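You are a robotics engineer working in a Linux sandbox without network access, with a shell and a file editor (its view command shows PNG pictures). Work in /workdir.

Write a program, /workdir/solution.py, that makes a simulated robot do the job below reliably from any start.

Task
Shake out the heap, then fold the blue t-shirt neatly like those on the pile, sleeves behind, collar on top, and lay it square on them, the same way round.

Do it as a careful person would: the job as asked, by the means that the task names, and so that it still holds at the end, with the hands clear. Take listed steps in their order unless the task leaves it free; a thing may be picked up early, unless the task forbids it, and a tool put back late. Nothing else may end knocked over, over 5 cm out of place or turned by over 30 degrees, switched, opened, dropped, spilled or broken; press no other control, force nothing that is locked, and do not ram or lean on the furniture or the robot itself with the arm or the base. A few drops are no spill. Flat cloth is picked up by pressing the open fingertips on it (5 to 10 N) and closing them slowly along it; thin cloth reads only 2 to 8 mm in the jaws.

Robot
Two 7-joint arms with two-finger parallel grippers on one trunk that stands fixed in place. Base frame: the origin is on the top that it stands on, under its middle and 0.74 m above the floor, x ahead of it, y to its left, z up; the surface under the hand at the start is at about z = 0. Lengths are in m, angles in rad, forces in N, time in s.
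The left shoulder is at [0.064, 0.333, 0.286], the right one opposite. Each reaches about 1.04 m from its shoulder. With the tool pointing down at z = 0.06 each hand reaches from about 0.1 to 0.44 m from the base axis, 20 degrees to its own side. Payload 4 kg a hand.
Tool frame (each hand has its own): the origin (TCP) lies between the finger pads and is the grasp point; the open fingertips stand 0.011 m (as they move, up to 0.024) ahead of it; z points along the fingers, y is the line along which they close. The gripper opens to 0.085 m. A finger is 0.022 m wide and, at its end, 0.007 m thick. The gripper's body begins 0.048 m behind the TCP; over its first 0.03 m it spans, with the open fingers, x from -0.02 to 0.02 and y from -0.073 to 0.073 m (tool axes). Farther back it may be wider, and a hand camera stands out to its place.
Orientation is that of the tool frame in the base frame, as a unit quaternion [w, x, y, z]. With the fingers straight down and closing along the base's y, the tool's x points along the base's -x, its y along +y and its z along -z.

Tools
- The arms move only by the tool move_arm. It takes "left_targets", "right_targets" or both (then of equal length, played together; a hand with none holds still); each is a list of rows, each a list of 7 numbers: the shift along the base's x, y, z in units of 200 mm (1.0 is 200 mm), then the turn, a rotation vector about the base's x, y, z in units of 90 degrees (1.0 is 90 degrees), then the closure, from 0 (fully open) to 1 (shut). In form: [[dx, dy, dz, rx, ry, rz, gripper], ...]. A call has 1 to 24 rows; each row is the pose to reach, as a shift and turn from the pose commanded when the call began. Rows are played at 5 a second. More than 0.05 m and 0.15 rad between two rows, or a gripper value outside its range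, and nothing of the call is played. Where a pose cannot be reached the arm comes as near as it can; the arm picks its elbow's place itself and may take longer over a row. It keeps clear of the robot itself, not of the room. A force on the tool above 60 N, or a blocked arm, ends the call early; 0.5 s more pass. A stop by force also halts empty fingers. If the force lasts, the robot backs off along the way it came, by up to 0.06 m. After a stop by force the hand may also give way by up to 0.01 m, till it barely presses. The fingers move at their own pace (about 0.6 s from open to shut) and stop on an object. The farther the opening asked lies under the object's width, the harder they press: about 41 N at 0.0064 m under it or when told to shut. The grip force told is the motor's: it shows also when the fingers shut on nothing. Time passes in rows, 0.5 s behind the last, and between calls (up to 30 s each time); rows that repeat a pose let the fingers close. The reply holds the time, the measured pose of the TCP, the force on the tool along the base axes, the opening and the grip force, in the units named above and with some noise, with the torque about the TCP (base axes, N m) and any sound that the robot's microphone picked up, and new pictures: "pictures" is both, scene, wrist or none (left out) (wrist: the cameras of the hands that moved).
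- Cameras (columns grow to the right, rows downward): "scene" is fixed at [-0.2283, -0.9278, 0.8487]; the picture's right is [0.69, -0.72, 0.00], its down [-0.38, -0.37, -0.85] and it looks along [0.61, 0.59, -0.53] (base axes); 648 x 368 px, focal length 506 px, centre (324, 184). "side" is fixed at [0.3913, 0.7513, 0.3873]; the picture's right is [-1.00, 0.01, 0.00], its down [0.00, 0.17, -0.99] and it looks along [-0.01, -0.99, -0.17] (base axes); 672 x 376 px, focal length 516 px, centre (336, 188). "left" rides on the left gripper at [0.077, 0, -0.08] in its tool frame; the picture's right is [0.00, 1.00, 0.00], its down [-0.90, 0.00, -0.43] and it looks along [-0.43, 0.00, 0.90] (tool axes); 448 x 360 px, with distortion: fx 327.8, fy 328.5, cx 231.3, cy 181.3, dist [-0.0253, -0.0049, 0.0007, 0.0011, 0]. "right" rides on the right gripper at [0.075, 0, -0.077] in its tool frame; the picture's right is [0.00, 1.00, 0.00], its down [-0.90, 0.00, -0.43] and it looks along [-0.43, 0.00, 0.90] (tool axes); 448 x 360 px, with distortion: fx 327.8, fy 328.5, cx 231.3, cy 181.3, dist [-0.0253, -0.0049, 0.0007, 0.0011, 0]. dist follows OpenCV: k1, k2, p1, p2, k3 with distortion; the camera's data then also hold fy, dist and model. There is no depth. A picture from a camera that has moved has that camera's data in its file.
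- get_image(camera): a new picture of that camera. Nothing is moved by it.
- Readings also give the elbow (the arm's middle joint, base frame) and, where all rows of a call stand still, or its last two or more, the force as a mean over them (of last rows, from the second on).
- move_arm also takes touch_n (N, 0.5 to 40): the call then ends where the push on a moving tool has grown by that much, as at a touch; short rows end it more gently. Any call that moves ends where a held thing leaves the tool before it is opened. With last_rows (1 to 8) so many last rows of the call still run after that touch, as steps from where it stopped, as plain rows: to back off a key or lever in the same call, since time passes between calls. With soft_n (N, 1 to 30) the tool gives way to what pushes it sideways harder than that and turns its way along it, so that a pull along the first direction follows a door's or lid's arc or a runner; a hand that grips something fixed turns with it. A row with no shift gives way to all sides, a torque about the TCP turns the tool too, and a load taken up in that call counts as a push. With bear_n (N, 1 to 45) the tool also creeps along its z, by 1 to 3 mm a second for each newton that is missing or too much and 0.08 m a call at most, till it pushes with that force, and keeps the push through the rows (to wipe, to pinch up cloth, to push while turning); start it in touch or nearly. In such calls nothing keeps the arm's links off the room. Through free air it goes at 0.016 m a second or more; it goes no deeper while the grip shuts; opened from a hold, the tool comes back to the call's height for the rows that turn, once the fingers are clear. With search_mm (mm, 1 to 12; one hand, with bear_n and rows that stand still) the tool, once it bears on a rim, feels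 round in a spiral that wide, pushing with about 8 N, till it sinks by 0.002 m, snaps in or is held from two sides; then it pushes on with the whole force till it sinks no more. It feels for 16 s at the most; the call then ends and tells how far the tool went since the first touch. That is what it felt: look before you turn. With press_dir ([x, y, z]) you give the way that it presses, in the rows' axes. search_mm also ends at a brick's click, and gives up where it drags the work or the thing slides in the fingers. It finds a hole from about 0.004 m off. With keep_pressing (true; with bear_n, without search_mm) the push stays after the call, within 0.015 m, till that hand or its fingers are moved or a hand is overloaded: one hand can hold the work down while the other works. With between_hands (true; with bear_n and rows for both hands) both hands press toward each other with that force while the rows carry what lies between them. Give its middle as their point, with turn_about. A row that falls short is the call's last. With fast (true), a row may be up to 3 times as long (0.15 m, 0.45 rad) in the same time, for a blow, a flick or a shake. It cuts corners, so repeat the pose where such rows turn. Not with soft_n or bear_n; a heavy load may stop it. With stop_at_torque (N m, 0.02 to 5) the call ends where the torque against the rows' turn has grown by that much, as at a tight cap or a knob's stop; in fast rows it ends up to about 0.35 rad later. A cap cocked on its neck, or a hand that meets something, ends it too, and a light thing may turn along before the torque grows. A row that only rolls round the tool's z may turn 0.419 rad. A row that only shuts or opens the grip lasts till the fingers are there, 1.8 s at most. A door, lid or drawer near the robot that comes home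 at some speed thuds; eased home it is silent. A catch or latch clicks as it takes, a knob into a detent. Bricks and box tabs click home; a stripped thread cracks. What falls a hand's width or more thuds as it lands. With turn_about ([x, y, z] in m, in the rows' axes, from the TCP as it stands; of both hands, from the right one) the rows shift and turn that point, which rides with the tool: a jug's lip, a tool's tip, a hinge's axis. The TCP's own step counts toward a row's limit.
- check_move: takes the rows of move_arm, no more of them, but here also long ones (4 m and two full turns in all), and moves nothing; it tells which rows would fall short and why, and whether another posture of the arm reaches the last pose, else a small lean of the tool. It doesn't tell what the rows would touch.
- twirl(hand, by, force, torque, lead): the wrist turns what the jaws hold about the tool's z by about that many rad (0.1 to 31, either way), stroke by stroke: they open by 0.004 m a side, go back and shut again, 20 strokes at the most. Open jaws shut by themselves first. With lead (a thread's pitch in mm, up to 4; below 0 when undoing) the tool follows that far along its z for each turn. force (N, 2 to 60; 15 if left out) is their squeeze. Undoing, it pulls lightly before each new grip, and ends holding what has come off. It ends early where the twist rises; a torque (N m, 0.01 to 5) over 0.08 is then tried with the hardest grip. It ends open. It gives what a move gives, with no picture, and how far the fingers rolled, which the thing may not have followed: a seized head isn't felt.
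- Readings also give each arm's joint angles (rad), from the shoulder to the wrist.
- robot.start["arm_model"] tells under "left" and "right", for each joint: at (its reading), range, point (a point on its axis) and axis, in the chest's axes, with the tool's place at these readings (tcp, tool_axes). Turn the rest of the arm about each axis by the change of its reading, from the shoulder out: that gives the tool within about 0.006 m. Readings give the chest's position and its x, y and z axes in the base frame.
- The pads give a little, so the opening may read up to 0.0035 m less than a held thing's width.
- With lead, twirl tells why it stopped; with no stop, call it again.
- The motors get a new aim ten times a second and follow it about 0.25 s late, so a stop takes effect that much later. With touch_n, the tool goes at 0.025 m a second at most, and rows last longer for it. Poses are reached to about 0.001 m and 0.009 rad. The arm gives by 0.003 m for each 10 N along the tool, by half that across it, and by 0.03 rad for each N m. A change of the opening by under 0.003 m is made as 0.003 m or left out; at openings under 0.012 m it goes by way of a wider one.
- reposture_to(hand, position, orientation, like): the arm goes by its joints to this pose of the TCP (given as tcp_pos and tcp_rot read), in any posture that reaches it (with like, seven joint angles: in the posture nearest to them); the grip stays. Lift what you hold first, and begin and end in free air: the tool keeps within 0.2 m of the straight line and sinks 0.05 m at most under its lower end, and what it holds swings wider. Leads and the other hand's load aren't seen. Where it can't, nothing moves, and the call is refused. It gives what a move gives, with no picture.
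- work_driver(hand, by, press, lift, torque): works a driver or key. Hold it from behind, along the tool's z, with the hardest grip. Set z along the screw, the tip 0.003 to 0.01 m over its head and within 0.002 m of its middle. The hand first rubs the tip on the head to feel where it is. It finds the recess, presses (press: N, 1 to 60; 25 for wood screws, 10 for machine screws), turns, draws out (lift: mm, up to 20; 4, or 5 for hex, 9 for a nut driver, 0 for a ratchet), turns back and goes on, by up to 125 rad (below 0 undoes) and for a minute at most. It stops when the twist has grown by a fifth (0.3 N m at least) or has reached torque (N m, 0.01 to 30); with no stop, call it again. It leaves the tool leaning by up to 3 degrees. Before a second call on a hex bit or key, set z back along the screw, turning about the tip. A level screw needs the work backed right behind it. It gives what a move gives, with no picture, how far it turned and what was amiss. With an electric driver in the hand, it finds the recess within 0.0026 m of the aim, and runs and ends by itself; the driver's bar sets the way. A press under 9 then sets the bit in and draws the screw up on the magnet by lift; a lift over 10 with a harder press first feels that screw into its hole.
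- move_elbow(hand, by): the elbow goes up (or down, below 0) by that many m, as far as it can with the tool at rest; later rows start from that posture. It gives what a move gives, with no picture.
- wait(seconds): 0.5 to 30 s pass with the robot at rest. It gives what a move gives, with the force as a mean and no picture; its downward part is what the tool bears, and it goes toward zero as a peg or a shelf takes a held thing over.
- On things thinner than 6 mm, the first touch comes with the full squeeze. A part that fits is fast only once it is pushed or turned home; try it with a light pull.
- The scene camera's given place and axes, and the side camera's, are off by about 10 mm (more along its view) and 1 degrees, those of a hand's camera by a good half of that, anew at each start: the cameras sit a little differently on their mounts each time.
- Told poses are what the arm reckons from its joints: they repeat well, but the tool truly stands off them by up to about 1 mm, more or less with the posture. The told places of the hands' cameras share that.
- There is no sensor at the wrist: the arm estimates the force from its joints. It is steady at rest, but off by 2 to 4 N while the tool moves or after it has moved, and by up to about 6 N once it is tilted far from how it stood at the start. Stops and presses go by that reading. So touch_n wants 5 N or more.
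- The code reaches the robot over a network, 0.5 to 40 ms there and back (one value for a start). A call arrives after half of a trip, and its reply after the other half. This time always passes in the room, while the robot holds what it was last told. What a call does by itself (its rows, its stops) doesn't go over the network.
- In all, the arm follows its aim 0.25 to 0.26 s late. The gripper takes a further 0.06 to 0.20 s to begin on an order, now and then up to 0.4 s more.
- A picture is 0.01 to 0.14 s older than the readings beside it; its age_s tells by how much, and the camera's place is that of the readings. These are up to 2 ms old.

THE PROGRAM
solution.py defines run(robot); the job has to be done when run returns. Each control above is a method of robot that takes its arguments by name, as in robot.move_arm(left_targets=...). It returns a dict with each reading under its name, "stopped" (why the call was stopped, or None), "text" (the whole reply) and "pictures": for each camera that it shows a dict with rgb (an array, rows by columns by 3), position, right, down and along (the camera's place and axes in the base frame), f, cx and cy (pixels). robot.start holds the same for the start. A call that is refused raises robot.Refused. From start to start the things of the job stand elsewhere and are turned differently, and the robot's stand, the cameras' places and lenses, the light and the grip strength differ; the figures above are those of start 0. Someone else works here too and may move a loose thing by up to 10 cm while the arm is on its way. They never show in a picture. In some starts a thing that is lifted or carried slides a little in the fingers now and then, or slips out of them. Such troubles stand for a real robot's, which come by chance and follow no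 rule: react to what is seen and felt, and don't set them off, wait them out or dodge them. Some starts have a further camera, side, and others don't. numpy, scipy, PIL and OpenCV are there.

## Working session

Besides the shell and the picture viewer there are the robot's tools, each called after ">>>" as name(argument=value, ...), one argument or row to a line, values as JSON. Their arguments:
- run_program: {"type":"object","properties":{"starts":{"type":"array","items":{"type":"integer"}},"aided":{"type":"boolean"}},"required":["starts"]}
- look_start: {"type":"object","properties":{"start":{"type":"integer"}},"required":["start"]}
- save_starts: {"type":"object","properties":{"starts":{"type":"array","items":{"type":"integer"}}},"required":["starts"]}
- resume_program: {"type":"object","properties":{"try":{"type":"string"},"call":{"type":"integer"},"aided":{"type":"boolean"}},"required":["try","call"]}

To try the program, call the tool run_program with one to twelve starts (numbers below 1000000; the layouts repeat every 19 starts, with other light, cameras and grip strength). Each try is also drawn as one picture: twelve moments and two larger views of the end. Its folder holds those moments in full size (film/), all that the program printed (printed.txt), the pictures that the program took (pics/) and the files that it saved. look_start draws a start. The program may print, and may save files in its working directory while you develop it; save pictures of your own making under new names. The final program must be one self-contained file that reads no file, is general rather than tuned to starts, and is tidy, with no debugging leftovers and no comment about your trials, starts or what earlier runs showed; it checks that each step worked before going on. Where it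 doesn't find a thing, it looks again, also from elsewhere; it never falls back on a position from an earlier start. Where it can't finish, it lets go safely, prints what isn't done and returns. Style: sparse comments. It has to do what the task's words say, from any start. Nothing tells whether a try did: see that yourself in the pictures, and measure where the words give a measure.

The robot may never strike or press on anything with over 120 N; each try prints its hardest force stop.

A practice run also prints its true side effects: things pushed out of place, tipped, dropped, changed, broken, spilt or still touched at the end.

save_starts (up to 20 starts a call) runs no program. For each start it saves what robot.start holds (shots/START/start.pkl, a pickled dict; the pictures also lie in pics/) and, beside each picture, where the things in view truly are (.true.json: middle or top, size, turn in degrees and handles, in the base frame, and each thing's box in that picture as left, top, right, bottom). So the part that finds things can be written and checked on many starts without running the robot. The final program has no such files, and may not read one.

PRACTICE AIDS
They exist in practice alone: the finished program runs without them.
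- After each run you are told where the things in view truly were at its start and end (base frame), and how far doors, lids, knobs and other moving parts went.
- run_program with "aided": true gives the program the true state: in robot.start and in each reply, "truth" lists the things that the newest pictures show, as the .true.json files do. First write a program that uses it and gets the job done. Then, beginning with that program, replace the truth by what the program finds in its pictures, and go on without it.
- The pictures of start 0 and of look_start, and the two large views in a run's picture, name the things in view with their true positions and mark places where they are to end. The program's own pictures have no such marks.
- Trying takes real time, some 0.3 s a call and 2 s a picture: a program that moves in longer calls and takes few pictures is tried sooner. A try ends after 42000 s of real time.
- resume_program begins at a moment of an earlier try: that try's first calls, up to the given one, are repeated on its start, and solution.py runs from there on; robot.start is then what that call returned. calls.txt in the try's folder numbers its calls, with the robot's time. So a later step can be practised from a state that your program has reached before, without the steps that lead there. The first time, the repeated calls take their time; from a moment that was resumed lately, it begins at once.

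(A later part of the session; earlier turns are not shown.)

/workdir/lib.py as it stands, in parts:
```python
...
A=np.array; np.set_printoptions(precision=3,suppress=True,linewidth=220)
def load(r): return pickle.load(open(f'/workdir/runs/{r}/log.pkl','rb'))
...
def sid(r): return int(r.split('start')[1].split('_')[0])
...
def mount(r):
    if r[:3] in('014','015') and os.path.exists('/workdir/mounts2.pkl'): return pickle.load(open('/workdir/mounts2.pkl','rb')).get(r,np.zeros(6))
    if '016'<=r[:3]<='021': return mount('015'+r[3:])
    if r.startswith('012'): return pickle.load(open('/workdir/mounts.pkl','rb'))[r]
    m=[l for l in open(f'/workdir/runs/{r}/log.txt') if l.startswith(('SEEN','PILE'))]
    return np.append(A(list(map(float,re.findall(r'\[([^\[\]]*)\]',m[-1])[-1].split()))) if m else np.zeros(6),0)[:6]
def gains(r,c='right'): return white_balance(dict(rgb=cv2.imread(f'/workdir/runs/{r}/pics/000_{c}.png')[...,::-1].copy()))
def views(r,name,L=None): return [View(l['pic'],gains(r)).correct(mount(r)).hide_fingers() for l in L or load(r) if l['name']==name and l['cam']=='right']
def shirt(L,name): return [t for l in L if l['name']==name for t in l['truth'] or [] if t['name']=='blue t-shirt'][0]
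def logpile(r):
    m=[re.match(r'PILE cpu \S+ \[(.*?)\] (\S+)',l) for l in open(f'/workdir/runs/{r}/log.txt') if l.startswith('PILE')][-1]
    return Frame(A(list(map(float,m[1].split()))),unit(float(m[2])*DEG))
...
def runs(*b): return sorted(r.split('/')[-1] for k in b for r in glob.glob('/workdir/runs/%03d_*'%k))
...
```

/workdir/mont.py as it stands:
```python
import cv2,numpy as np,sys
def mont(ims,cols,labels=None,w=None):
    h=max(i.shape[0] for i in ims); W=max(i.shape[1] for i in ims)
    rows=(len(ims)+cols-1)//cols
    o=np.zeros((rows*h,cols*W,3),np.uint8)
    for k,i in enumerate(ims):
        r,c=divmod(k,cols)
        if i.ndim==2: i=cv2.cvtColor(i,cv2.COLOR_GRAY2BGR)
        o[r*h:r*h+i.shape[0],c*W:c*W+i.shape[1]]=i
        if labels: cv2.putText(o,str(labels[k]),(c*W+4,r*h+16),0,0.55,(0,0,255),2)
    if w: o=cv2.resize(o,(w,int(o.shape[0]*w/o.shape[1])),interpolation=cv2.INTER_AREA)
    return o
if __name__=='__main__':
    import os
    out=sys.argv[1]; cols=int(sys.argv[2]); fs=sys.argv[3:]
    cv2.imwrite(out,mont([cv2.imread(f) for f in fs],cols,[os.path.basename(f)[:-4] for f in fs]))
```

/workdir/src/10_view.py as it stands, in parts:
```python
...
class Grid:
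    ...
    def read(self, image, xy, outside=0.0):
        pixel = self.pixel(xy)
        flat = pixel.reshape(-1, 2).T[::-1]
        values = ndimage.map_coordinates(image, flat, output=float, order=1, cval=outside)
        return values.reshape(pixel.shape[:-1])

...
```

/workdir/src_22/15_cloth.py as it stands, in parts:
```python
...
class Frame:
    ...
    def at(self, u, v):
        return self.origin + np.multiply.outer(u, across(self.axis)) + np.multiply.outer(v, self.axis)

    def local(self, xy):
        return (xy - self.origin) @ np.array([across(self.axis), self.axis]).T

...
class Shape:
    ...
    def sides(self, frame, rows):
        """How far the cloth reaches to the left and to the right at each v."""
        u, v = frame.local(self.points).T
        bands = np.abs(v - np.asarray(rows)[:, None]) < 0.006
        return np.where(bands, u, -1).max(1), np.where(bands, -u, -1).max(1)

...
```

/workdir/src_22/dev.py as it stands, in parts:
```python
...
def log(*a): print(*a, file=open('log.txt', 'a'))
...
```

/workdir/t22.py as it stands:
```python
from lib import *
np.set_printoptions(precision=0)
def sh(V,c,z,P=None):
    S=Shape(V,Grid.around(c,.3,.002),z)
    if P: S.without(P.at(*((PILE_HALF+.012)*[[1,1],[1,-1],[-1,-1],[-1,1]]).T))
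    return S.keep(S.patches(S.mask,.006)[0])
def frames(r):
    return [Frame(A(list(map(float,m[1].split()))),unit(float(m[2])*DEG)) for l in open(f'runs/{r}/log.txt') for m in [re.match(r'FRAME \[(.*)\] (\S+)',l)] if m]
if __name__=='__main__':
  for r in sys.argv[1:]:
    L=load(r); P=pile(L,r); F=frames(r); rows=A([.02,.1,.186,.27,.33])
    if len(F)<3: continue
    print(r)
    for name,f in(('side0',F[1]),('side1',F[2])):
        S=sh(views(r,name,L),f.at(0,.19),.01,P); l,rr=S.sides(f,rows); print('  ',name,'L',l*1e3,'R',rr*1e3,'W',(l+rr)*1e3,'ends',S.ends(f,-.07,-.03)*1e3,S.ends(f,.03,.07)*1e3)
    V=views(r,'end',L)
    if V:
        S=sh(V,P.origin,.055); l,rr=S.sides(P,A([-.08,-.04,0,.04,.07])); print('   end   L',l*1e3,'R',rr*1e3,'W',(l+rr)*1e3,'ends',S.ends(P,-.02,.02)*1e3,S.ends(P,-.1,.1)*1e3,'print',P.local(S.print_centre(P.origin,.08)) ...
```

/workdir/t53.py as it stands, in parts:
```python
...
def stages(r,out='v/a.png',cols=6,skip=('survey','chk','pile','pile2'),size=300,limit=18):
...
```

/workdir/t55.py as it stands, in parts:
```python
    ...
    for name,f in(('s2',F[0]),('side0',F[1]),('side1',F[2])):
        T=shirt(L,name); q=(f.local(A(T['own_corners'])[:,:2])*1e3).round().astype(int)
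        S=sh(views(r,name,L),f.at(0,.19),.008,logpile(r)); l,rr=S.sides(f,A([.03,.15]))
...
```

```bash
cd /workdir; for r in 022_start608 022_start626 022_start623 022_start610; do echo $r; sed -n '/ACTION side1/,/ACTION end/p' runs/$r/log.txt | cut -c1-250 | head -22; done
```

```text
022_start608
ACTION side1
FRAME [ 0.205 -0.06 ] 29.2
PLAN cpu 0.0 0 ('right', 'left') strain 0.0 cost 0.0
#66 t=137.8 move_arm r20 4.8s/15 | l [0.458 0.169 0.12 ] F[-2  3 -3] w0.0400 q[ 0.6  0.5  0.3  1.8 -0.2  0.8  2.5] | r [0.192 0.021 0.121] F[ 1 -2  1] w0.0405 q[ 1.3  0.4  0.1  2.  -0.1  0.7 -0.6] 
MOVED False
#69 t=139.2 move_arm r3 1.4s/18 | l [0.459 0.168 0.025] F[1 0 7] w0.0405 q[ 0.6  0.7  0.3  1.9 -0.3  0.5  2.6] | r [0.193 0.022 0.025] F[-2 -2 13] w0.0412 q[ 1.3  0.6  0.1  2.1 -0.1  0.4 -0.6] 
#70 t=140.4 move_arm r1 1.2s/42 | l [0.459 0.169 0.026] F[0 2 7] w0.0056 q[ 0.6  0.7  0.3  1.9 -0.3  0.6  2.6] | r [0.193 0.022 0.028] F[ 0 -1 10] w0.0064 q[ 1.3  0.6  0.1  2.1 -0.1  0.4 -0.6] 
#71 t=142.1 move_arm r5 1.7s/65 | l [0.516 0.075 0.129] F[ 0  4 -1] w0.0041 q[ 0.7  0.7  0.3  1.5 -0.3  1.   2.3] | r [ 0.242 -0.077  0.129] F[ 0 -1  1] w0.0060 q[ 1.1  0.3  0.2  2.2 -0.1  0.7 -0.3] 
#72 t=144.3 move_arm r6 2.2s/112 | l [0.456 0.181 0.035] F[ 0  0 -1] w0.0041 q[ 0.5  0.7  0.3  1.9 -0.3  0.6  2.6] | r [0.183 0.029 0.035] F[ 1 -3  2] w0.0048 q[ 1.3  0.6  0.1  2.1 -0.2  0.5 -0.6] 
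#73 t=145.8 move_arm r3 1.5s/49 | l [0.456 0.182 0.036] F[0 0 0] w0.0300 q[ 0.5  0.7  0.3  1.9 -0.3  0.6  2.6] | r [0.183 0.029 0.036] F[ 0 -2  1] w0.0300 q[ 1.3  0.6  0.1  2.1 -0.2  0.5 -0.6] 
#74 t=146.7 move_arm r2 0.9s/23 | l [0.456 0.181 0.117] F[-2  0 -3] w0.0300 q[ 0.6  0.5  0.3  1.9 -0.2  0.8  2.5] | r [0.183 0.029 0.116] F[ 0 -2  0] w0.0300 q[ 1.4  0.4  0.2  2.  -0.1  0.7 -0.6] 
#75 t=151.3 move_arm r20 4.6s/16 | l [0.377 0.369 0.434] F[ 0  1 -3] w0.0000 q[ 0.8 -0.   1.   1.5  0.   1.7  0. ] | r [0.361 0.013 0.451] F[-1 -3 -1] w0.0853 q[ 1.   0.1  0.2  1.3 -0.1  1.4  0.3] 
#77 t=155.3 move_arm r17 4.0s/13 | l [0.378 0.369 0.434] F[ 0  0 -2] w0.0000 q[ 0.8 -0.   1.   1.5  0.   1.7  0. ] | r [0.365 0.061 0.371] F[ 0 -1  1] w0.0853 q[ 1.3  0.6  0.6  0.8 -0.1  1.9 -2.1] 
SEEN cpu 0.3 [0.355 0.057] area 0.0557 [-0.003  0.001 -0.01   0.006 -0.002 -0.001]
LOOK side1 [[0.171, 0.016, 0.002], [0.209, -0.057, 0.002], [0.431, 0.103, 0.008], [0.44, 0.141, 0.003]] [0.519, 0.151, 0.002] 0.48 0.029 [[0.224, -0.095, 0.008], [0.55, 0.086, 0.01], [0.478, 0.211, 0.013], [0.158, 0.031, 0.022]]
ACTION end
022_start626
ACTION side1
FRAME [0.17  0.008] -31.1
PLAN cpu 0.0 0 ('left', 'right') strain 0.0 cost 0.0
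#68 t=138.2 move_arm r16 4.5s/11 | l [0.234 0.059 0.121] F[-1  0  0] w0.0408 q[ 1.5  0.4  0.6  2.2 -0.3  0.7 -0.1] | r [ 0.495 -0.099  0.121] F[ 0  0 -1] w0.0396 q[ 0.4  0.6 -0.1  1.6  0.1  0.9  2. ] 
MOVED False
#71 t=140.2 move_arm r3 2.0s/32 | l [0.233 0.059 0.025] F[-2  0 12] w0.0405 q[ 1.3  0.6  0.3  2.3 -0.6  0.3  0.2] | r [ 0.496 -0.099  0.025] F[-2  0  8] w0.0399 q[ 0.4  0.8 -0.1  1.7  0.1  0.7  2. ] 
#72 t=141.5 move_arm r1 1.3s/66 | l [0.233 0.058 0.027] F[-1  0 10] w0.0065 q[ 1.3  0.6  0.4  2.3 -0.6  0.4  0.2] | r [ 0.496 -0.098  0.026] F[1 1 6] w0.0044 q[ 0.4  0.8 -0.1  1.7  0.1  0.7  2. ] 
#73 t=143.1 move_arm r5 1.6s/69 | l [ 0.172 -0.033  0.129] F[ 0  1 -1] w0.0060 q[ 1.7  0.5  0.6  2.  -0.4  0.8 -0.3] | r [ 0.442 -0.195  0.129] F[ 1  2 -1] w0.0041 q[ 0.2  0.5 -0.1  1.9  0.1  0.8  2.2] 
#74 t=144.9 move_arm r6 1.8s/66 | l [0.235 0.072 0.035] F[-2  1  1] w0.0048 q[ 1.3  0.6  0.4  2.3 -0.6  0.4  0.2] | r [ 0.504 -0.09   0.035] F[-1 -1 -1] w0.0041 q[ 0.4  0.8 -0.1  1.6  0.1  0.7  2. ] 
#75 t=146.5 move_arm r3 1.6s/48 | l [0.236 0.072 0.036] F[-2  1  0] w0.0296 q[ 1.3  0.6  0.4  2.3 -0.6  0.4  0.2] | r [ 0.505 -0.091  0.036] F[ 0 -1 -1] w0.0299 q[ 0.4  0.8 -0.1  1.6  0.1  0.7  2. ] 
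#76 t=147.6 move_arm r2 1.1s/28 | l [0.235 0.072 0.116] F[-2  1 -2] w0.0296 q[ 1.5  0.4  0.6  2.2 -0.4  0.6 -0. ] | r [ 0.504 -0.09   0.117] F[-1  0 -2] w0.0299 q[ 0.4  0.7 -0.1  1.6  0.1  0.9  2. ] 
#77 t=149.8 move_arm r8 2.2s/7 | l [0.085 0.112 0.434] F[-1  1 -1] w0.0000 q[ 2.  -0.3  0.4  1.7  0.1  1.7 -0.2] | r [ 0.358 -0.105  0.451] F[-1  1 -1] w0.0852 q[ 0.3  0.3 -0.2  1.1 -0.2  1.9  2.1] 
#79 t=153.7 move_arm r16 3.9s/13 | l [0.086 0.112 0.434] F[-1  1 -1] w0.0000 q[ 2.  -0.3  0.4  1.6  0.1  1.7 -0.2] | r [ 0.313 -0.105  0.451] F[ 1  0 -1] w0.0852 q[ 0.3 -0.2 -0.4  1.6 -0.   1.4 -0.2] 
SEEN cpu 0.3 [ 0.344 -0.066] area 0.0565 [ 0.004  0.001  0.001 -0.004  0.007  0.001]
LOOK side1 [[0.206, 0.07, 0.002], [0.182, 0.014, 0.007], [0.432, -0.104, 0.001], [0.461, -0.081, 0.001]] [0.506, -0.167, 0.002] 0.48 0.034 [[0.477, -0.222, 0.014], [0.534, -0.101, 0.013], [0.226, 0.096, 0.002], [0.147, -0.037, 0.008]]
ACTION end
022_start623
ACTION side1
FRAME [ 0.133 -0.039] -14.2
PLAN cpu 0.0 0 ('left', 'right') strain 0.0 cost 0.0
#70 t=142.6 move_arm r18 5.0s/14 | l [0.177 0.027 0.121] F[ 0  0 -1] w0.0407 q[ 1.3  0.3  0.1  2.2 -0.1  0.6 -0.9] | r [ 0.475 -0.047  0.121] F[ 0 -1  2] w0.0403 q[ 0.4  0.7 -0.3  1.6  0.2  0.9  2.1] 
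MOVED False
#73 t=144.6 move_arm r3 2.0s/41 | l [0.178 0.026 0.025] F[2 1 8] w0.0384 q[ 1.2  0.6  0.   2.3 -0.1  0.3 -0.9] | r [ 0.476 -0.047  0.025] F[ 1 -2  9] w0.0403 q[ 0.5  0.8 -0.2  1.6  0.3  0.7  2.1] 
#74 t=145.9 move_arm r1 1.3s/49 | l [0.178 0.025 0.027] F[ 0 -2  9] w0.0048 q[ 1.2  0.6  0.   2.3 -0.1  0.3 -0.8] | r [ 0.476 -0.047  0.026] F[ 1 -1  9] w0.0036 q[ 0.5  0.8 -0.2  1.6  0.3  0.7  2.1] 
#75 t=147.6 move_arm r5 1.7s/52 | l [ 0.146 -0.078  0.128] F[ 0  1 -2] w0.0048 q[ 1.4  0.5  0.1  1.9 -0.1  0.8 -1. ] | r [ 0.452 -0.155  0.128] F[ 0 -3  1] w0.0036 q[ 0.2  0.5 -0.3  1.8  0.2  0.8  2.3] 
#76 t=150.1 move_arm r6 2.5s/97 | l [0.177 0.04  0.035] F[0 0 1] w0.0048 q[ 1.2  0.5  0.   2.3 -0.1  0.3 -0.8] | r [ 0.482 -0.037  0.035] F[ 1 -2  0] w0.0036 q[ 0.5  0.8 -0.2  1.6  0.3  0.8  2.1] 
#77 t=151.8 move_arm r3 1.7s/51 | l [0.177 0.04  0.035] F[-1  1  0] w0.0296 q[ 1.2  0.5  0.   2.3 -0.1  0.3 -0.8] | r [ 0.482 -0.037  0.036] F[ 2 -2 -1] w0.0296 q[ 0.5  0.8 -0.2  1.6  0.3  0.8  2.1] 
#78 t=153.5 move_arm r2 1.7s/23 | l [0.177 0.04  0.116] F[ 2 -1 -2] w0.0296 q[ 1.2  0.3  0.1  2.2 -0.1  0.6 -0.9] | r [ 0.481 -0.037  0.115] F[1 0 1] w0.0296 q[ 0.4  0.7 -0.3  1.5  0.2  0.9  2.1] 
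#79 t=156.2 move_arm r10 2.7s/8 | l [0.368 0.24  0.434] F[ 0 -2 -1] w0.0000 q[ 0.7  0.   0.4  1.4 -0.   1.7  0. ] | r [ 0.341 -0.1    0.45 ] F[0 0 0] w0.0848 q[ 0.2  0.2 -0.4  1.2 -0.2  1.9  2. ] 
#81 t=160.0 move_arm r16 3.8s/12 | l [0.368 0.24  0.434] F[ 0 -2 -1] w0.0000 q[ 0.7  0.   0.4  1.4 -0.   1.7  0. ] | r [ 0.298 -0.1    0.45 ] F[ 0 -2  1] w0.0848 q[ 0.2 -0.2 -0.5  1.6 -0.   1.4 -0.2] 
SEEN cpu 0.3 [ 0.322 -0.058] area 0.0566 [ 0.002 -0.002  0.005  0.005  0.002  0.   ]
LOOK side1 [[0.148, 0.002, 0.002], [0.138, -0.033, 0.002], [0.411, -0.101, 0.001], [0.437, -0.06, 0.007]] [0.506, -0.108, 0.003] 0.49 0.029 [[0.487, -0.172, 0.008], [0.514, -0.033, 0.001], [0.161, 0.063, 0.013], [0.121, -0.088, 0.013]]
ACTION end
022_start610
ACTION side1
FRAME [ 0.138 -0.22 ] 42.1
PLAN cpu 0.2 0 ('right', 'left') strain 0.0 cost 1.1
#63 t=118.2 move_arm r14 3.9s/14 | l [0.334 0.059 0.121] F[ 0 -1  1] w0.0403 q[ 0.9  0.4  0.1  2.  -0.1  0.7  1.7] | r [ 0.113 -0.14   0.121] F[-1 -3  3] w0.0399 q[ 0.7  0.3 -0.6  2.4  0.1  0.7 -0.6] 
MOVED False
#66 t=119.6 move_arm r3 1.4s/17 | l [0.334 0.059 0.024] F[-1  0  8] w0.0403 q[ 0.8  0.7  0.1  2.1 -0.1  0.4  1.8] | r [ 0.114 -0.139  0.026] F[ 0  0 14] w0.0403 q[ 0.9  0.6 -0.3  2.5  0.3  0.3 -0.7] 
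#67 t=121.7 move_arm r1 2.1s/113 | l [0.334 0.059 0.026] F[-1  1  8] w0.0040 q[ 0.8  0.6  0.1  2.1 -0.1  0.4  1.8] | r [ 0.115 -0.138  0.028] F[-2  1 14] w0.0040 q[ 0.9  0.6 -0.3  2.5  0.3  0.3 -0.7] 
#68 t=123.3 move_arm r5 1.6s/65 | l [ 0.41  -0.02   0.129] F[1 0 1] w0.0040 q[ 0.9  0.6  0.1  1.6 -0.1  0.9  1.7] | r [ 0.184 -0.223  0.129] F[-1  0  3] w0.0040 q[ 0.4  0.2 -0.5  2.4  0.2  0.7 -0.2] 
#69 t=125.1 move_arm r6 1.8s/88 | l [0.328 0.071 0.036] F[ 2 -1  0] w0.0040 q[ 0.8  0.6  0.1  2.1 -0.1  0.4  1.8] | r [ 0.1   -0.132  0.035] F[-1 -1  3] w0.0040 q[ 1.1  0.5 -0.3  2.5  0.4  0.4 -1. ] 
#70 t=127.0 move_arm r3 1.9s/67 | l [0.328 0.07  0.036] F[2 0 0] w0.0300 q[ 0.8  0.6  0.1  2.1 -0.1  0.4  1.8] | r [ 0.101 -0.132  0.039] F[-1 -2  1] w0.0300 q[ 1.1  0.5 -0.3  2.5  0.4  0.4 -1. ] 
#71 t=128.0 move_arm r2 1.0s/18 | l [0.328 0.071 0.117] F[2 0 1] w0.0300 q[ 0.9  0.4  0.2  2.  -0.1  0.7  1.8] | r [ 0.1   -0.133  0.116] F[ 0 -2  2] w0.0300 q[ 1.   0.3 -0.5  2.4  0.2  0.7 -0.8] 
#72 t=131.8 move_arm r14 3.8s/12 | l [0.245 0.211 0.434] F[1 1 1] w0.0000 q[ 0.9 -0.2  0.2  1.6  0.1  1.7 -0.1] | r [ 0.258 -0.103  0.451] F[ 0 -2  0] w0.0851 q[ 0.7 -0.2 -0.2  1.6  0.   1.5 -0.3] 
#74 t=135.7 move_arm r16 3.9s/12 | l [0.245 0.211 0.434] F[1 1 1] w0.0000 q[ 0.9 -0.2  0.2  1.6  0.1  1.7 -0.1] | r [ 0.302 -0.104  0.451] F[-2  0  1] w0.0851 q[ 0.7  0.1  0.3  1.3 -0.3  1.9  2.1] 
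SEEN cpu 0.3 [ 0.262 -0.073] area 0.0580 [ 0.001 -0.002  0.001 -0.001 -0.003 -0.   ]
LOOK side1 [[0.105, -0.177, 0.002], [0.146, -0.212, 0.008], [0.347, 0.009, 0.001], [0.341, 0.012, 0.009]] [0.405, 0.043, 0.002] 0.5 0.029 [[0.45, -0.01, 0.012], [0.347, 0.1, 0.017], [0.073, -0.141, 0.012], [0.176, -0.254, 0.005]]
ACTION end
```

```bash
cd /workdir; sed -i "s#def gains(r,c='right'): return#def gains(r,c='right'):\n    if '016'<=r[:3]<='021': r='015'+r[3:]\n    return#" lib.py; python3 t53.py 022_start608 022_start626 022_start623 022_start610; cat t53.py
```

```text
exec(open('lib.py').read())
import show
def stages(r,out='v/a.png',cols=6,skip=('survey','chk','pile','pile2'),size=300,limit=18):
    L=load(r); names=[]
    for l in L:
        if l['cam']=='right' and l['name'] not in skip and l['name'] not in names: names.append(l['name'])
    ims=[]
    for n in names[:limit]:
        S=[l for l in L if l['name']==n and l['cam']=='right'][:3]
        ims.append(show.top(S,n,rad=.3,size=size))
    return ims,[r[9:]+' '+n for n in names[:limit]]
if __name__=='__main__':
    I,B=[],[]
    for r in sys.argv[1:]:
        a,b=stages(r); I+=a; B+=b
    cv2.imwrite('v/a.png',mont(I,6,B))
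```

View /workdir/v/a.png

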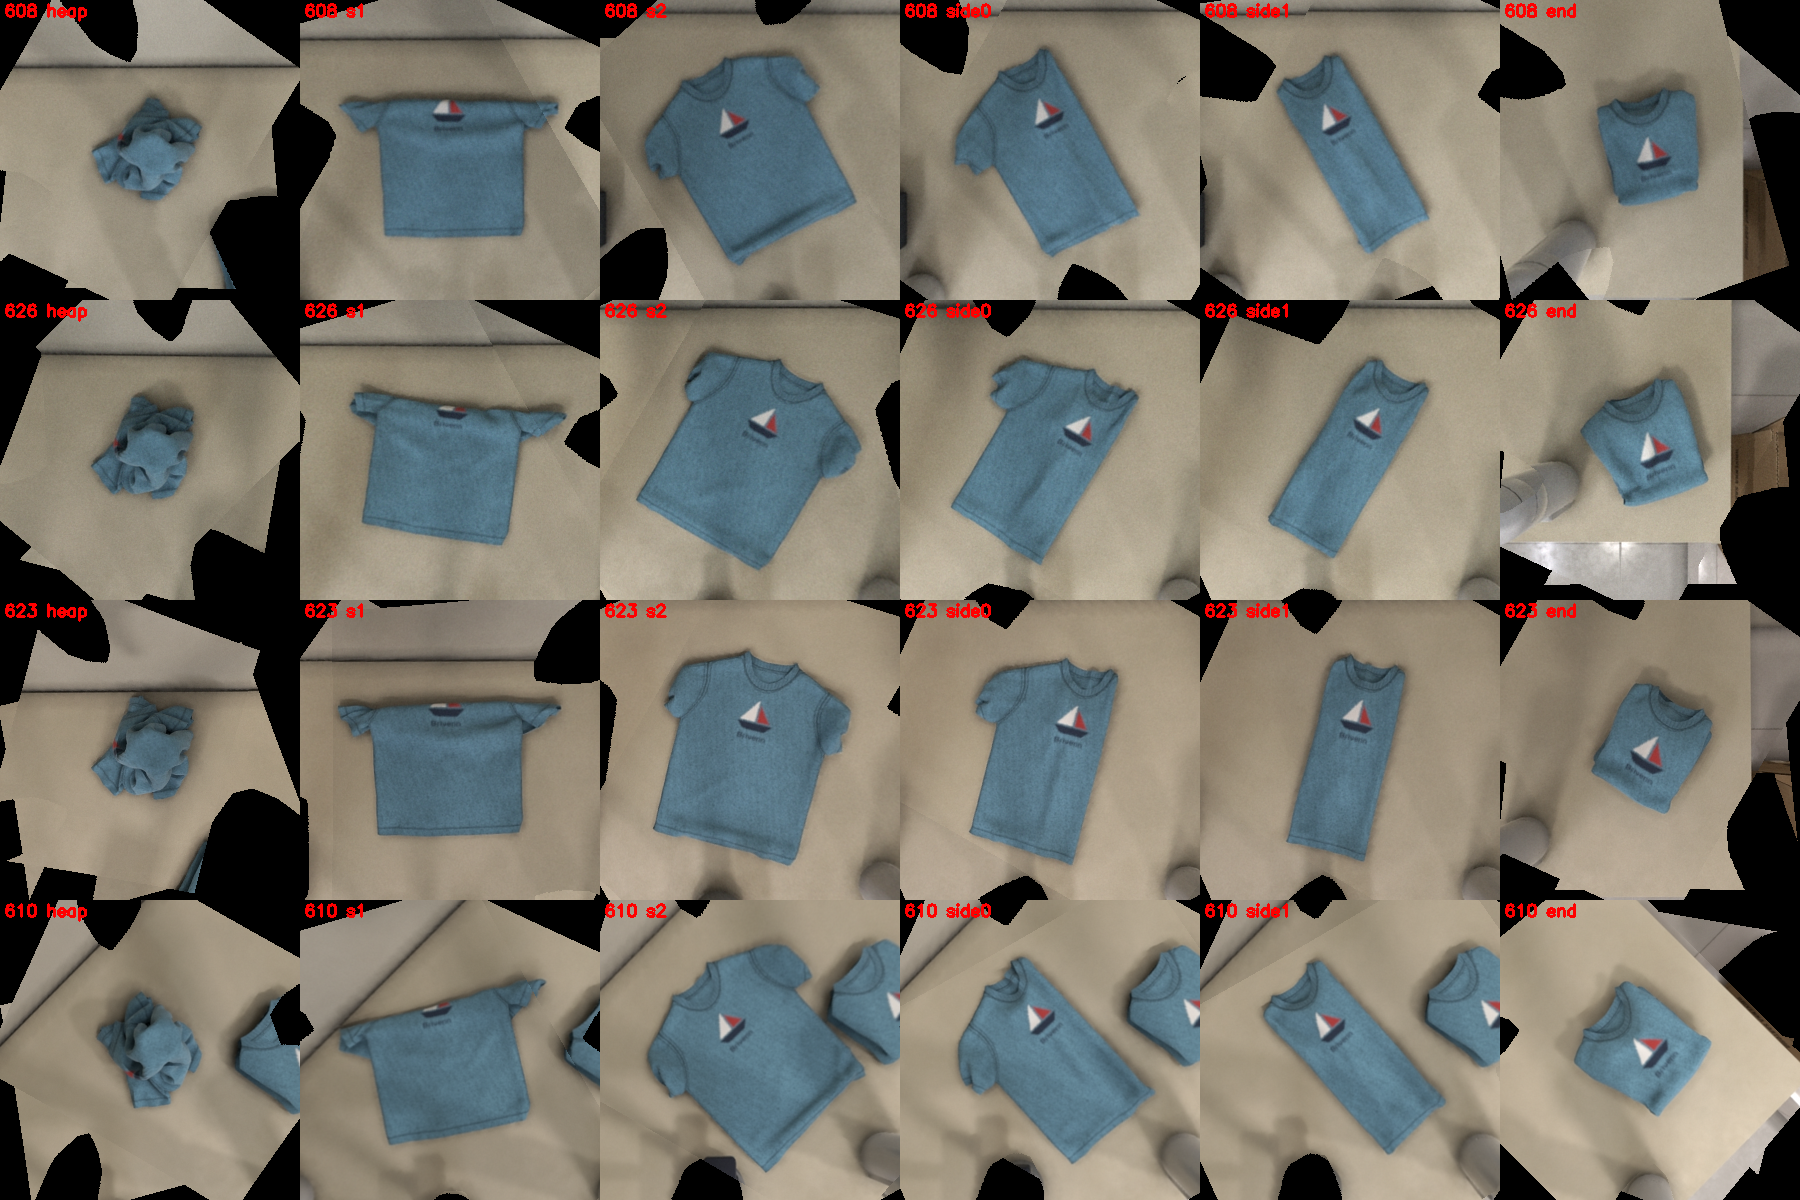

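```bash
cd /workdir; cat > t64.py <<'EOF'
from lib import *
from t22 import sh,frames
np.set_printoptions(precision=0)
for r in runs(12,13,15,22):
    try: L=load(r); F=frames(r); txt=open(f'runs/{r}/log.txt').read()
    except: continue
    if len(F)<3: continue
    out=[]
    try:
      for name,f0,f,s in(('side0',F[0],F[1],-1),('side1',F[1],F[2],1)):
        part=txt.split('ACTION '+name+'\n')[1].split('ACTION')[0].split('\n')
        k=[i for i,l in enumerate(part) if ' r1 ' in l and 'w0.00' in l][0]
        W=[[float(x) for x in re.findall(r'w(0\.\d+)',part[k+j])] for j in range(3)]
        P=[A(list(map(float,m.split()))) for m in re.findall(r'\| [lr] \[([^\]]*)\]',part[k])]
        Fz=[int(m.split()[2]) for m in re.findall(r'F\[([^\]]*)\]',part[k])]
        o=np.argsort([f0.local(p[:2])[1] for p in P]); W=A(W)[:,o]*1e4
        T=shirt(L,name); q=(f.local(A(T['own_corners'])[:,:2])*1e3).round().astype(int)
        S=sh(views(r,name,L),f.at(0,.19),.008,logpile(r)); e=S.sides(f,A([.03]))[s<0][0]*1e3
        c=q[0,0] if s>0 else -q[1,0]
        out.append('%s hemW %s shW %s F%s edge %3d corner %3d lost %3d'%(name,W[:,0],W[:,1],A(Fz)[o],e,c,143-(2*e-c)))
    except Exception as e: out.append(repr(e))
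    print(r[:3],r[9:],'%2d'%(sid(r)%19),' | '.join(out))
EOF
python3 t64.py
```

```text
013 201 11 side0 hemW [53. 36. 36.] shW [40. 40. 40.] F[14  8] edge  62 corner  16 lost  33 | side1 hemW [61. 44. 44.] shW [48. 44. 44.] F[11  8] edge  75 corner  30 lost  21
013 206 16 side0 hemW [56. 44. 44.] shW [48. 44. 44.] F[14  8] edge  57 corner  -2 lost  26 | side1 hemW [53. 41. 41.] shW [48. 41. 41.] F[15  8] edge  72 corner  18 lost  15
013 224 15 side0 hemW [48. 41. 41.] shW [41. 36. 36.] F[8 8] edge  64 corner  25 lost  38 | side1 hemW [41. 36. 36.] shW [48. 41. 41.] F[11  8] edge  86 corner  37 lost   7
013 227 18 side0 hemW [67. 64. 64.] shW [58. 35. 35.] F[12 10] edge -1000 corner  83 lost 2226 | side1 hemW [64. 48. 48.] shW [58. 48. 48.] F[14  6] edge -1000 corner  98 lost 2241
013 231  3 side0 hemW [52. 48. 48.] shW [44. 40. 44.] F[8 7] edge  64 corner   9 lost  23 | side1 hemW [48. 48. 48.] shW [44. 44. 44.] F[10  9] edge  75 corner  25 lost  16
013 235  7 side0 hemW [51. 41. 41.] shW [41. 41. 41.] F[10  9] edge  68 corner  32 lost  37 | side1 hemW [41. 41. 41.] shW [43. 35. 35.] F[10  8] edge  77 corner  29 lost  16
013 238 10 side0 hemW [37. 37. 37.] shW [41. 41. 41.] F[13  7] edge  62 corner   7 lost  25 | side1 hemW [54. 44. 44.] shW [48. 48. 48.] F[16  7] edge  84 corner  61 lost  34
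013 270  4 side0 hemW [60. 44. 44.] shW [48. 44. 44.] F[14  8] edge  62 corner  -4 lost  14 | side1 hemW [53. 44. 44.] shW [41. 36. 36.] F[12  8] edge  79 corner  30 lost  13
013 513  0 side0 hemW [44. 35. 40.] shW [40. 40. 40.] F[10  7] edge  61 corner  -4 lost  15 | side1 hemW [48. 40. 40.] shW [59. 53. 53.] F[9 6] edge  72 corner  14 lost  12
015 589  0 side0 hemW [60. 44. 44.] shW [44. 44. 44.] F[10  8] edge  63 corner  -2 lost  14 | side1 hemW [64. 48. 48.] shW [37. 37. 37.] F[10  6] edge  69 corner  19 lost  22
015 590  1 side0 hemW [52. 52. 52.] shW [36. 36. 36.] F[ 9 13] edge  55 corner  -8 lost  23 | side1 hemW [81. 48. 48.] shW [48. 40. 40.] F[10  8] edge  73 corner  11 lost   7
015 592  3 side0 hemW [32. 32. 32.] shW [40. 40. 40.] F[13  6] edge  58 corner  -5 lost  20 | side1 hemW [48. 45. 45.] shW [35. 35. 35.] F[10  8] edge  68 corner   3 lost   8
015 593  4 side0 hemW [32. 32. 32.] shW [36. 36. 36.] F[15  6] edge  66 corner   9 lost  18 | side1 hemW [41. 41. 41.] shW [41. 41. 41.] F[10  6] edge  73 corner  25 lost  20
015 596  7 side0 hemW [56. 48. 48.] shW [44. 40. 40.] F[12  8] edge  66 corner   1 lost  11 | side1 hemW [44. 44. 44.] shW [88. 48. 48.] F[11  9] edge  77 corner  29 lost  17
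015 597  8 side0 hemW [60. 55. 55.] shW [35. 35. 35.] F[11  8] edge  67 corner  -1 lost   6 | side1 hemW [67. 47. 47.] shW [47. 40. 40.] F[10  6] edge  72 corner  25 lost  22
015 598  9 side0 hemW [33. 33. 33.] shW [39. 39. 39.] F[11  3] edge  60 corner   8 lost  30 | side1 hemW [51. 45. 45.] shW [33. 33. 33.] F[10  6] edge  73 corner  18 lost  13
015 601 12 side0 hemW [48. 41. 41.] shW [37. 37. 37.] F[ 7 10] edge  62 corner  14 lost  31 | side1 hemW [41. 37. 37.] shW [44. 41. 41.] F[12 11] edge  74 corner  20 lost  13
015 604 15 side0 hemW [48. 45. 45.] shW [45. 38. 38.] F[10  6] edge  63 corner  -7 lost   9 | side1 hemW [45. 45. 45.] shW [38. 38. 38.] F[13  6] edge  77 corner  30 lost  17
015 605 16 side0 hemW [53. 48. 48.] shW [40. 40. 40.] F[13  7] edge  62 corner   2 lost  20 | side1 hemW [57. 32. 32.] shW [44. 44. 44.] F[11  6] edge  75 corner  18 lost  10
015 606 17 side0 hemW [32. 32. 32.] shW [40. 40. 40.] F[13  8] edge  61 corner  13 lost  33 | side1 hemW [40. 36. 40.] shW [40. 40. 40.] F[13  6] edge  70 corner  12 lost  13
015 607 18 side0 hemW [56. 46. 49.] shW [46. 38. 38.] F[10  8] edge  64 corner   1 lost  15 | side1 hemW [56. 46. 46.] shW [46. 46. 46.] F[11  7] edge  71 corner  28 lost  28
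022 608  0 side0 hemW [69. 60. 60.] shW [52. 36. 36.] F[12  5] edge  59 corner  13 lost  37 | side1 hemW [64. 60. 48.] shW [56. 41. 41.] F[10  7] edge  75 corner  52 lost  44
022 609  1 side0 hemW [65. 54. 54.] shW [61. 51. 51.] F[9 9] edge  63 corner  -3 lost  12 | side1 hemW [61. 51. 51.] shW [54. 37. 37.] F[11 10] edge  75 corner  18 lost   9
022 610  2 side0 hemW [43. 40. 40.] shW [40. 36. 36.] F[14  6] edge  67 corner  20 lost  27 | side1 hemW [40. 40. 40.] shW [40. 40. 40.] F[14  8] edge  82 corner  33 lost  11
022 611  3 side0 hemW [43. 39. 39.] shW [43. 39. 39.] F[12  7] edge  67 corner   2 lost  10 | side1 hemW [55. 51. 47.] shW [51. 47. 47.] F[9 9] edge  70 corner  14 lost  15
022 614  6 side0 hemW [36. 36. 36.] shW [40. 40. 40.] F[9 9] edge  61 corner -10 lost   9 | side1 hemW [36. 36. 36.] shW [56. 52. 56.] F[ 9 11] edge  76 corner  27 lost  17
022 615  7 side0 hemW [40. 40. 40.] shW [35. 35. 35.] F[9 5] edge  66 corner  15 lost  25 | side1 hemW [40. 40. 40.] shW [40. 40. 40.] F[10  6] edge  72 corner  20 lost  17
022 617  9 side0 hemW [39. 35. 35.] shW [35. 35. 35.] F[13  8] edge  60 corner  -2 lost  19 | side1 hemW [39. 39. 39.] shW [39. 39. 39.] F[12  7] edge  75 corner  18 lost  10
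022 620 12 side0 hemW [60. 52. 52.] shW [36. 32. 32.] F[12  8] edge  60 corner -11 lost  10 | side1 hemW [44. 44. 44.] shW [40. 36. 36.] F[13 10] edge  73 corner  23 lost  18
022 623 15 side0 hemW [44. 36. 36.] shW [40. 36. 36.] F[10  7] edge  64 corner  -4 lost  10 | side1 hemW [48. 48. 48.] shW [36. 36. 36.] F[9 9] edge  79 corner  20 lost   3
022 626 18 side0 hemW [56. 44. 44.] shW [56. 36. 36.] F[10  6] edge  63 corner   9 lost  25 | side1 hemW [65. 60. 48.] shW [44. 41. 41.] F[10  6] edge  78 corner  50 lost  36
022 633  6 side0 hemW [40. 35. 35.] shW [32. 32. 32.] F[12  9] edge  71 corner  18 lost  17 | side1 hemW [40. 40. 40.] shW [40. 40. 40.] F[10 10] edge  81 corner  36 lost  15
```

```bash
cd /workdir; cat > t65.py <<'EOF'
exec(open('t53.py').read().split("if __name__")[0])
I,B=[],[]
for a in sys.argv[1:]:
    r,lo,hi=(a.split(':')+['0','99'])[:3]
    x,y=stages(r,limit=99,size=240); I+=x[int(lo):int(hi)]; B+=y[int(lo):int(hi)]
cv2.imwrite('v/a.png',mont(I,7,B))
EOF
python3 t65.py 022_start609:5:11 022_start633:5:16 022_start614:5:12 015_start606:0:8 014_start586:0:8 014_start577:0:9; grep -h -E "ACTION|HANG|RAISE" runs/022_start633/log.txt | cut -c1-120 | tail -42
```

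```text
ACTION down_4
ACTION s1_7
HANG [ 0.266 -0.156  0.232  0.132] 0.29400000000000004 0.2662620689655173
RAISE best_plan Blocked('the hands cannot follow the way that the cloth must go')
RAISE hang Blocked('the hands cannot follow the way that the cloth must go')
ACTION down_5
ACTION s1_8
HANG [ 0.267 -0.157  0.233  0.131] 0.29400000000000004 0.26626206896551724
RAISE best_plan Blocked('the hands cannot follow the way that the cloth must go')
RAISE hang Blocked('the hands cannot follow the way that the cloth must go')
ACTION down_6
ACTION s1_9
HANG [ 0.268 -0.157  0.232  0.133] 0.2962259399848002 0.26745946647496577
RAISE best_plan Blocked('the hands cannot follow the way that the cloth must go')
RAISE hang Blocked('the hands cannot follow the way that the cloth must go')
ACTION down_7
ACTION s1_10
HANG [ 0.268 -0.157  0.232  0.133] 0.2962259399848002 0.26721308177686626
RAISE best_plan Blocked('the hands cannot follow the way that the cloth must go')
RAISE hang Blocked('the hands cannot follow the way that the cloth must go')
ACTION down_8
ACTION s1_11
HANG [ 0.268 -0.157  0.234  0.129] 0.2920138885540071 0.266019771616096
RAISE best_plan Blocked('the hands cannot follow the way that the cloth must go')
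RAISE hang Blocked('the hands cannot follow the way that the cloth must go')
ACTION down_9
ACTION s1_12
HANG [ 0.268 -0.157  0.234  0.129] 0.2920138885540071 0.266019771616096
RAISE best_plan Blocked('the hands cannot follow the way that the cloth must go')
RAISE hang Blocked('the hands cannot follow the way that the cloth must go')
ACTION down_10
ACTION s1_13
HANG [ 0.268 -0.157  0.234  0.129] 0.2920138885540071 0.2657836718906925
RAISE best_plan Blocked('the hands cannot follow the way that the cloth must go')
RAISE hang Blocked('the hands cannot follow the way that the cloth must go')
ACTION down_11
ACTION s1_14
HANG [ 0.268 -0.159  0.232  0.133] 0.2982108087749327 0.26722703086560406
RAISE best_plan Blocked('the hands cannot follow the way that the cloth must go')
RAISE hang Blocked('the hands cannot follow the way that the cloth must go')
ACTION down_12
ACTION down_13
```

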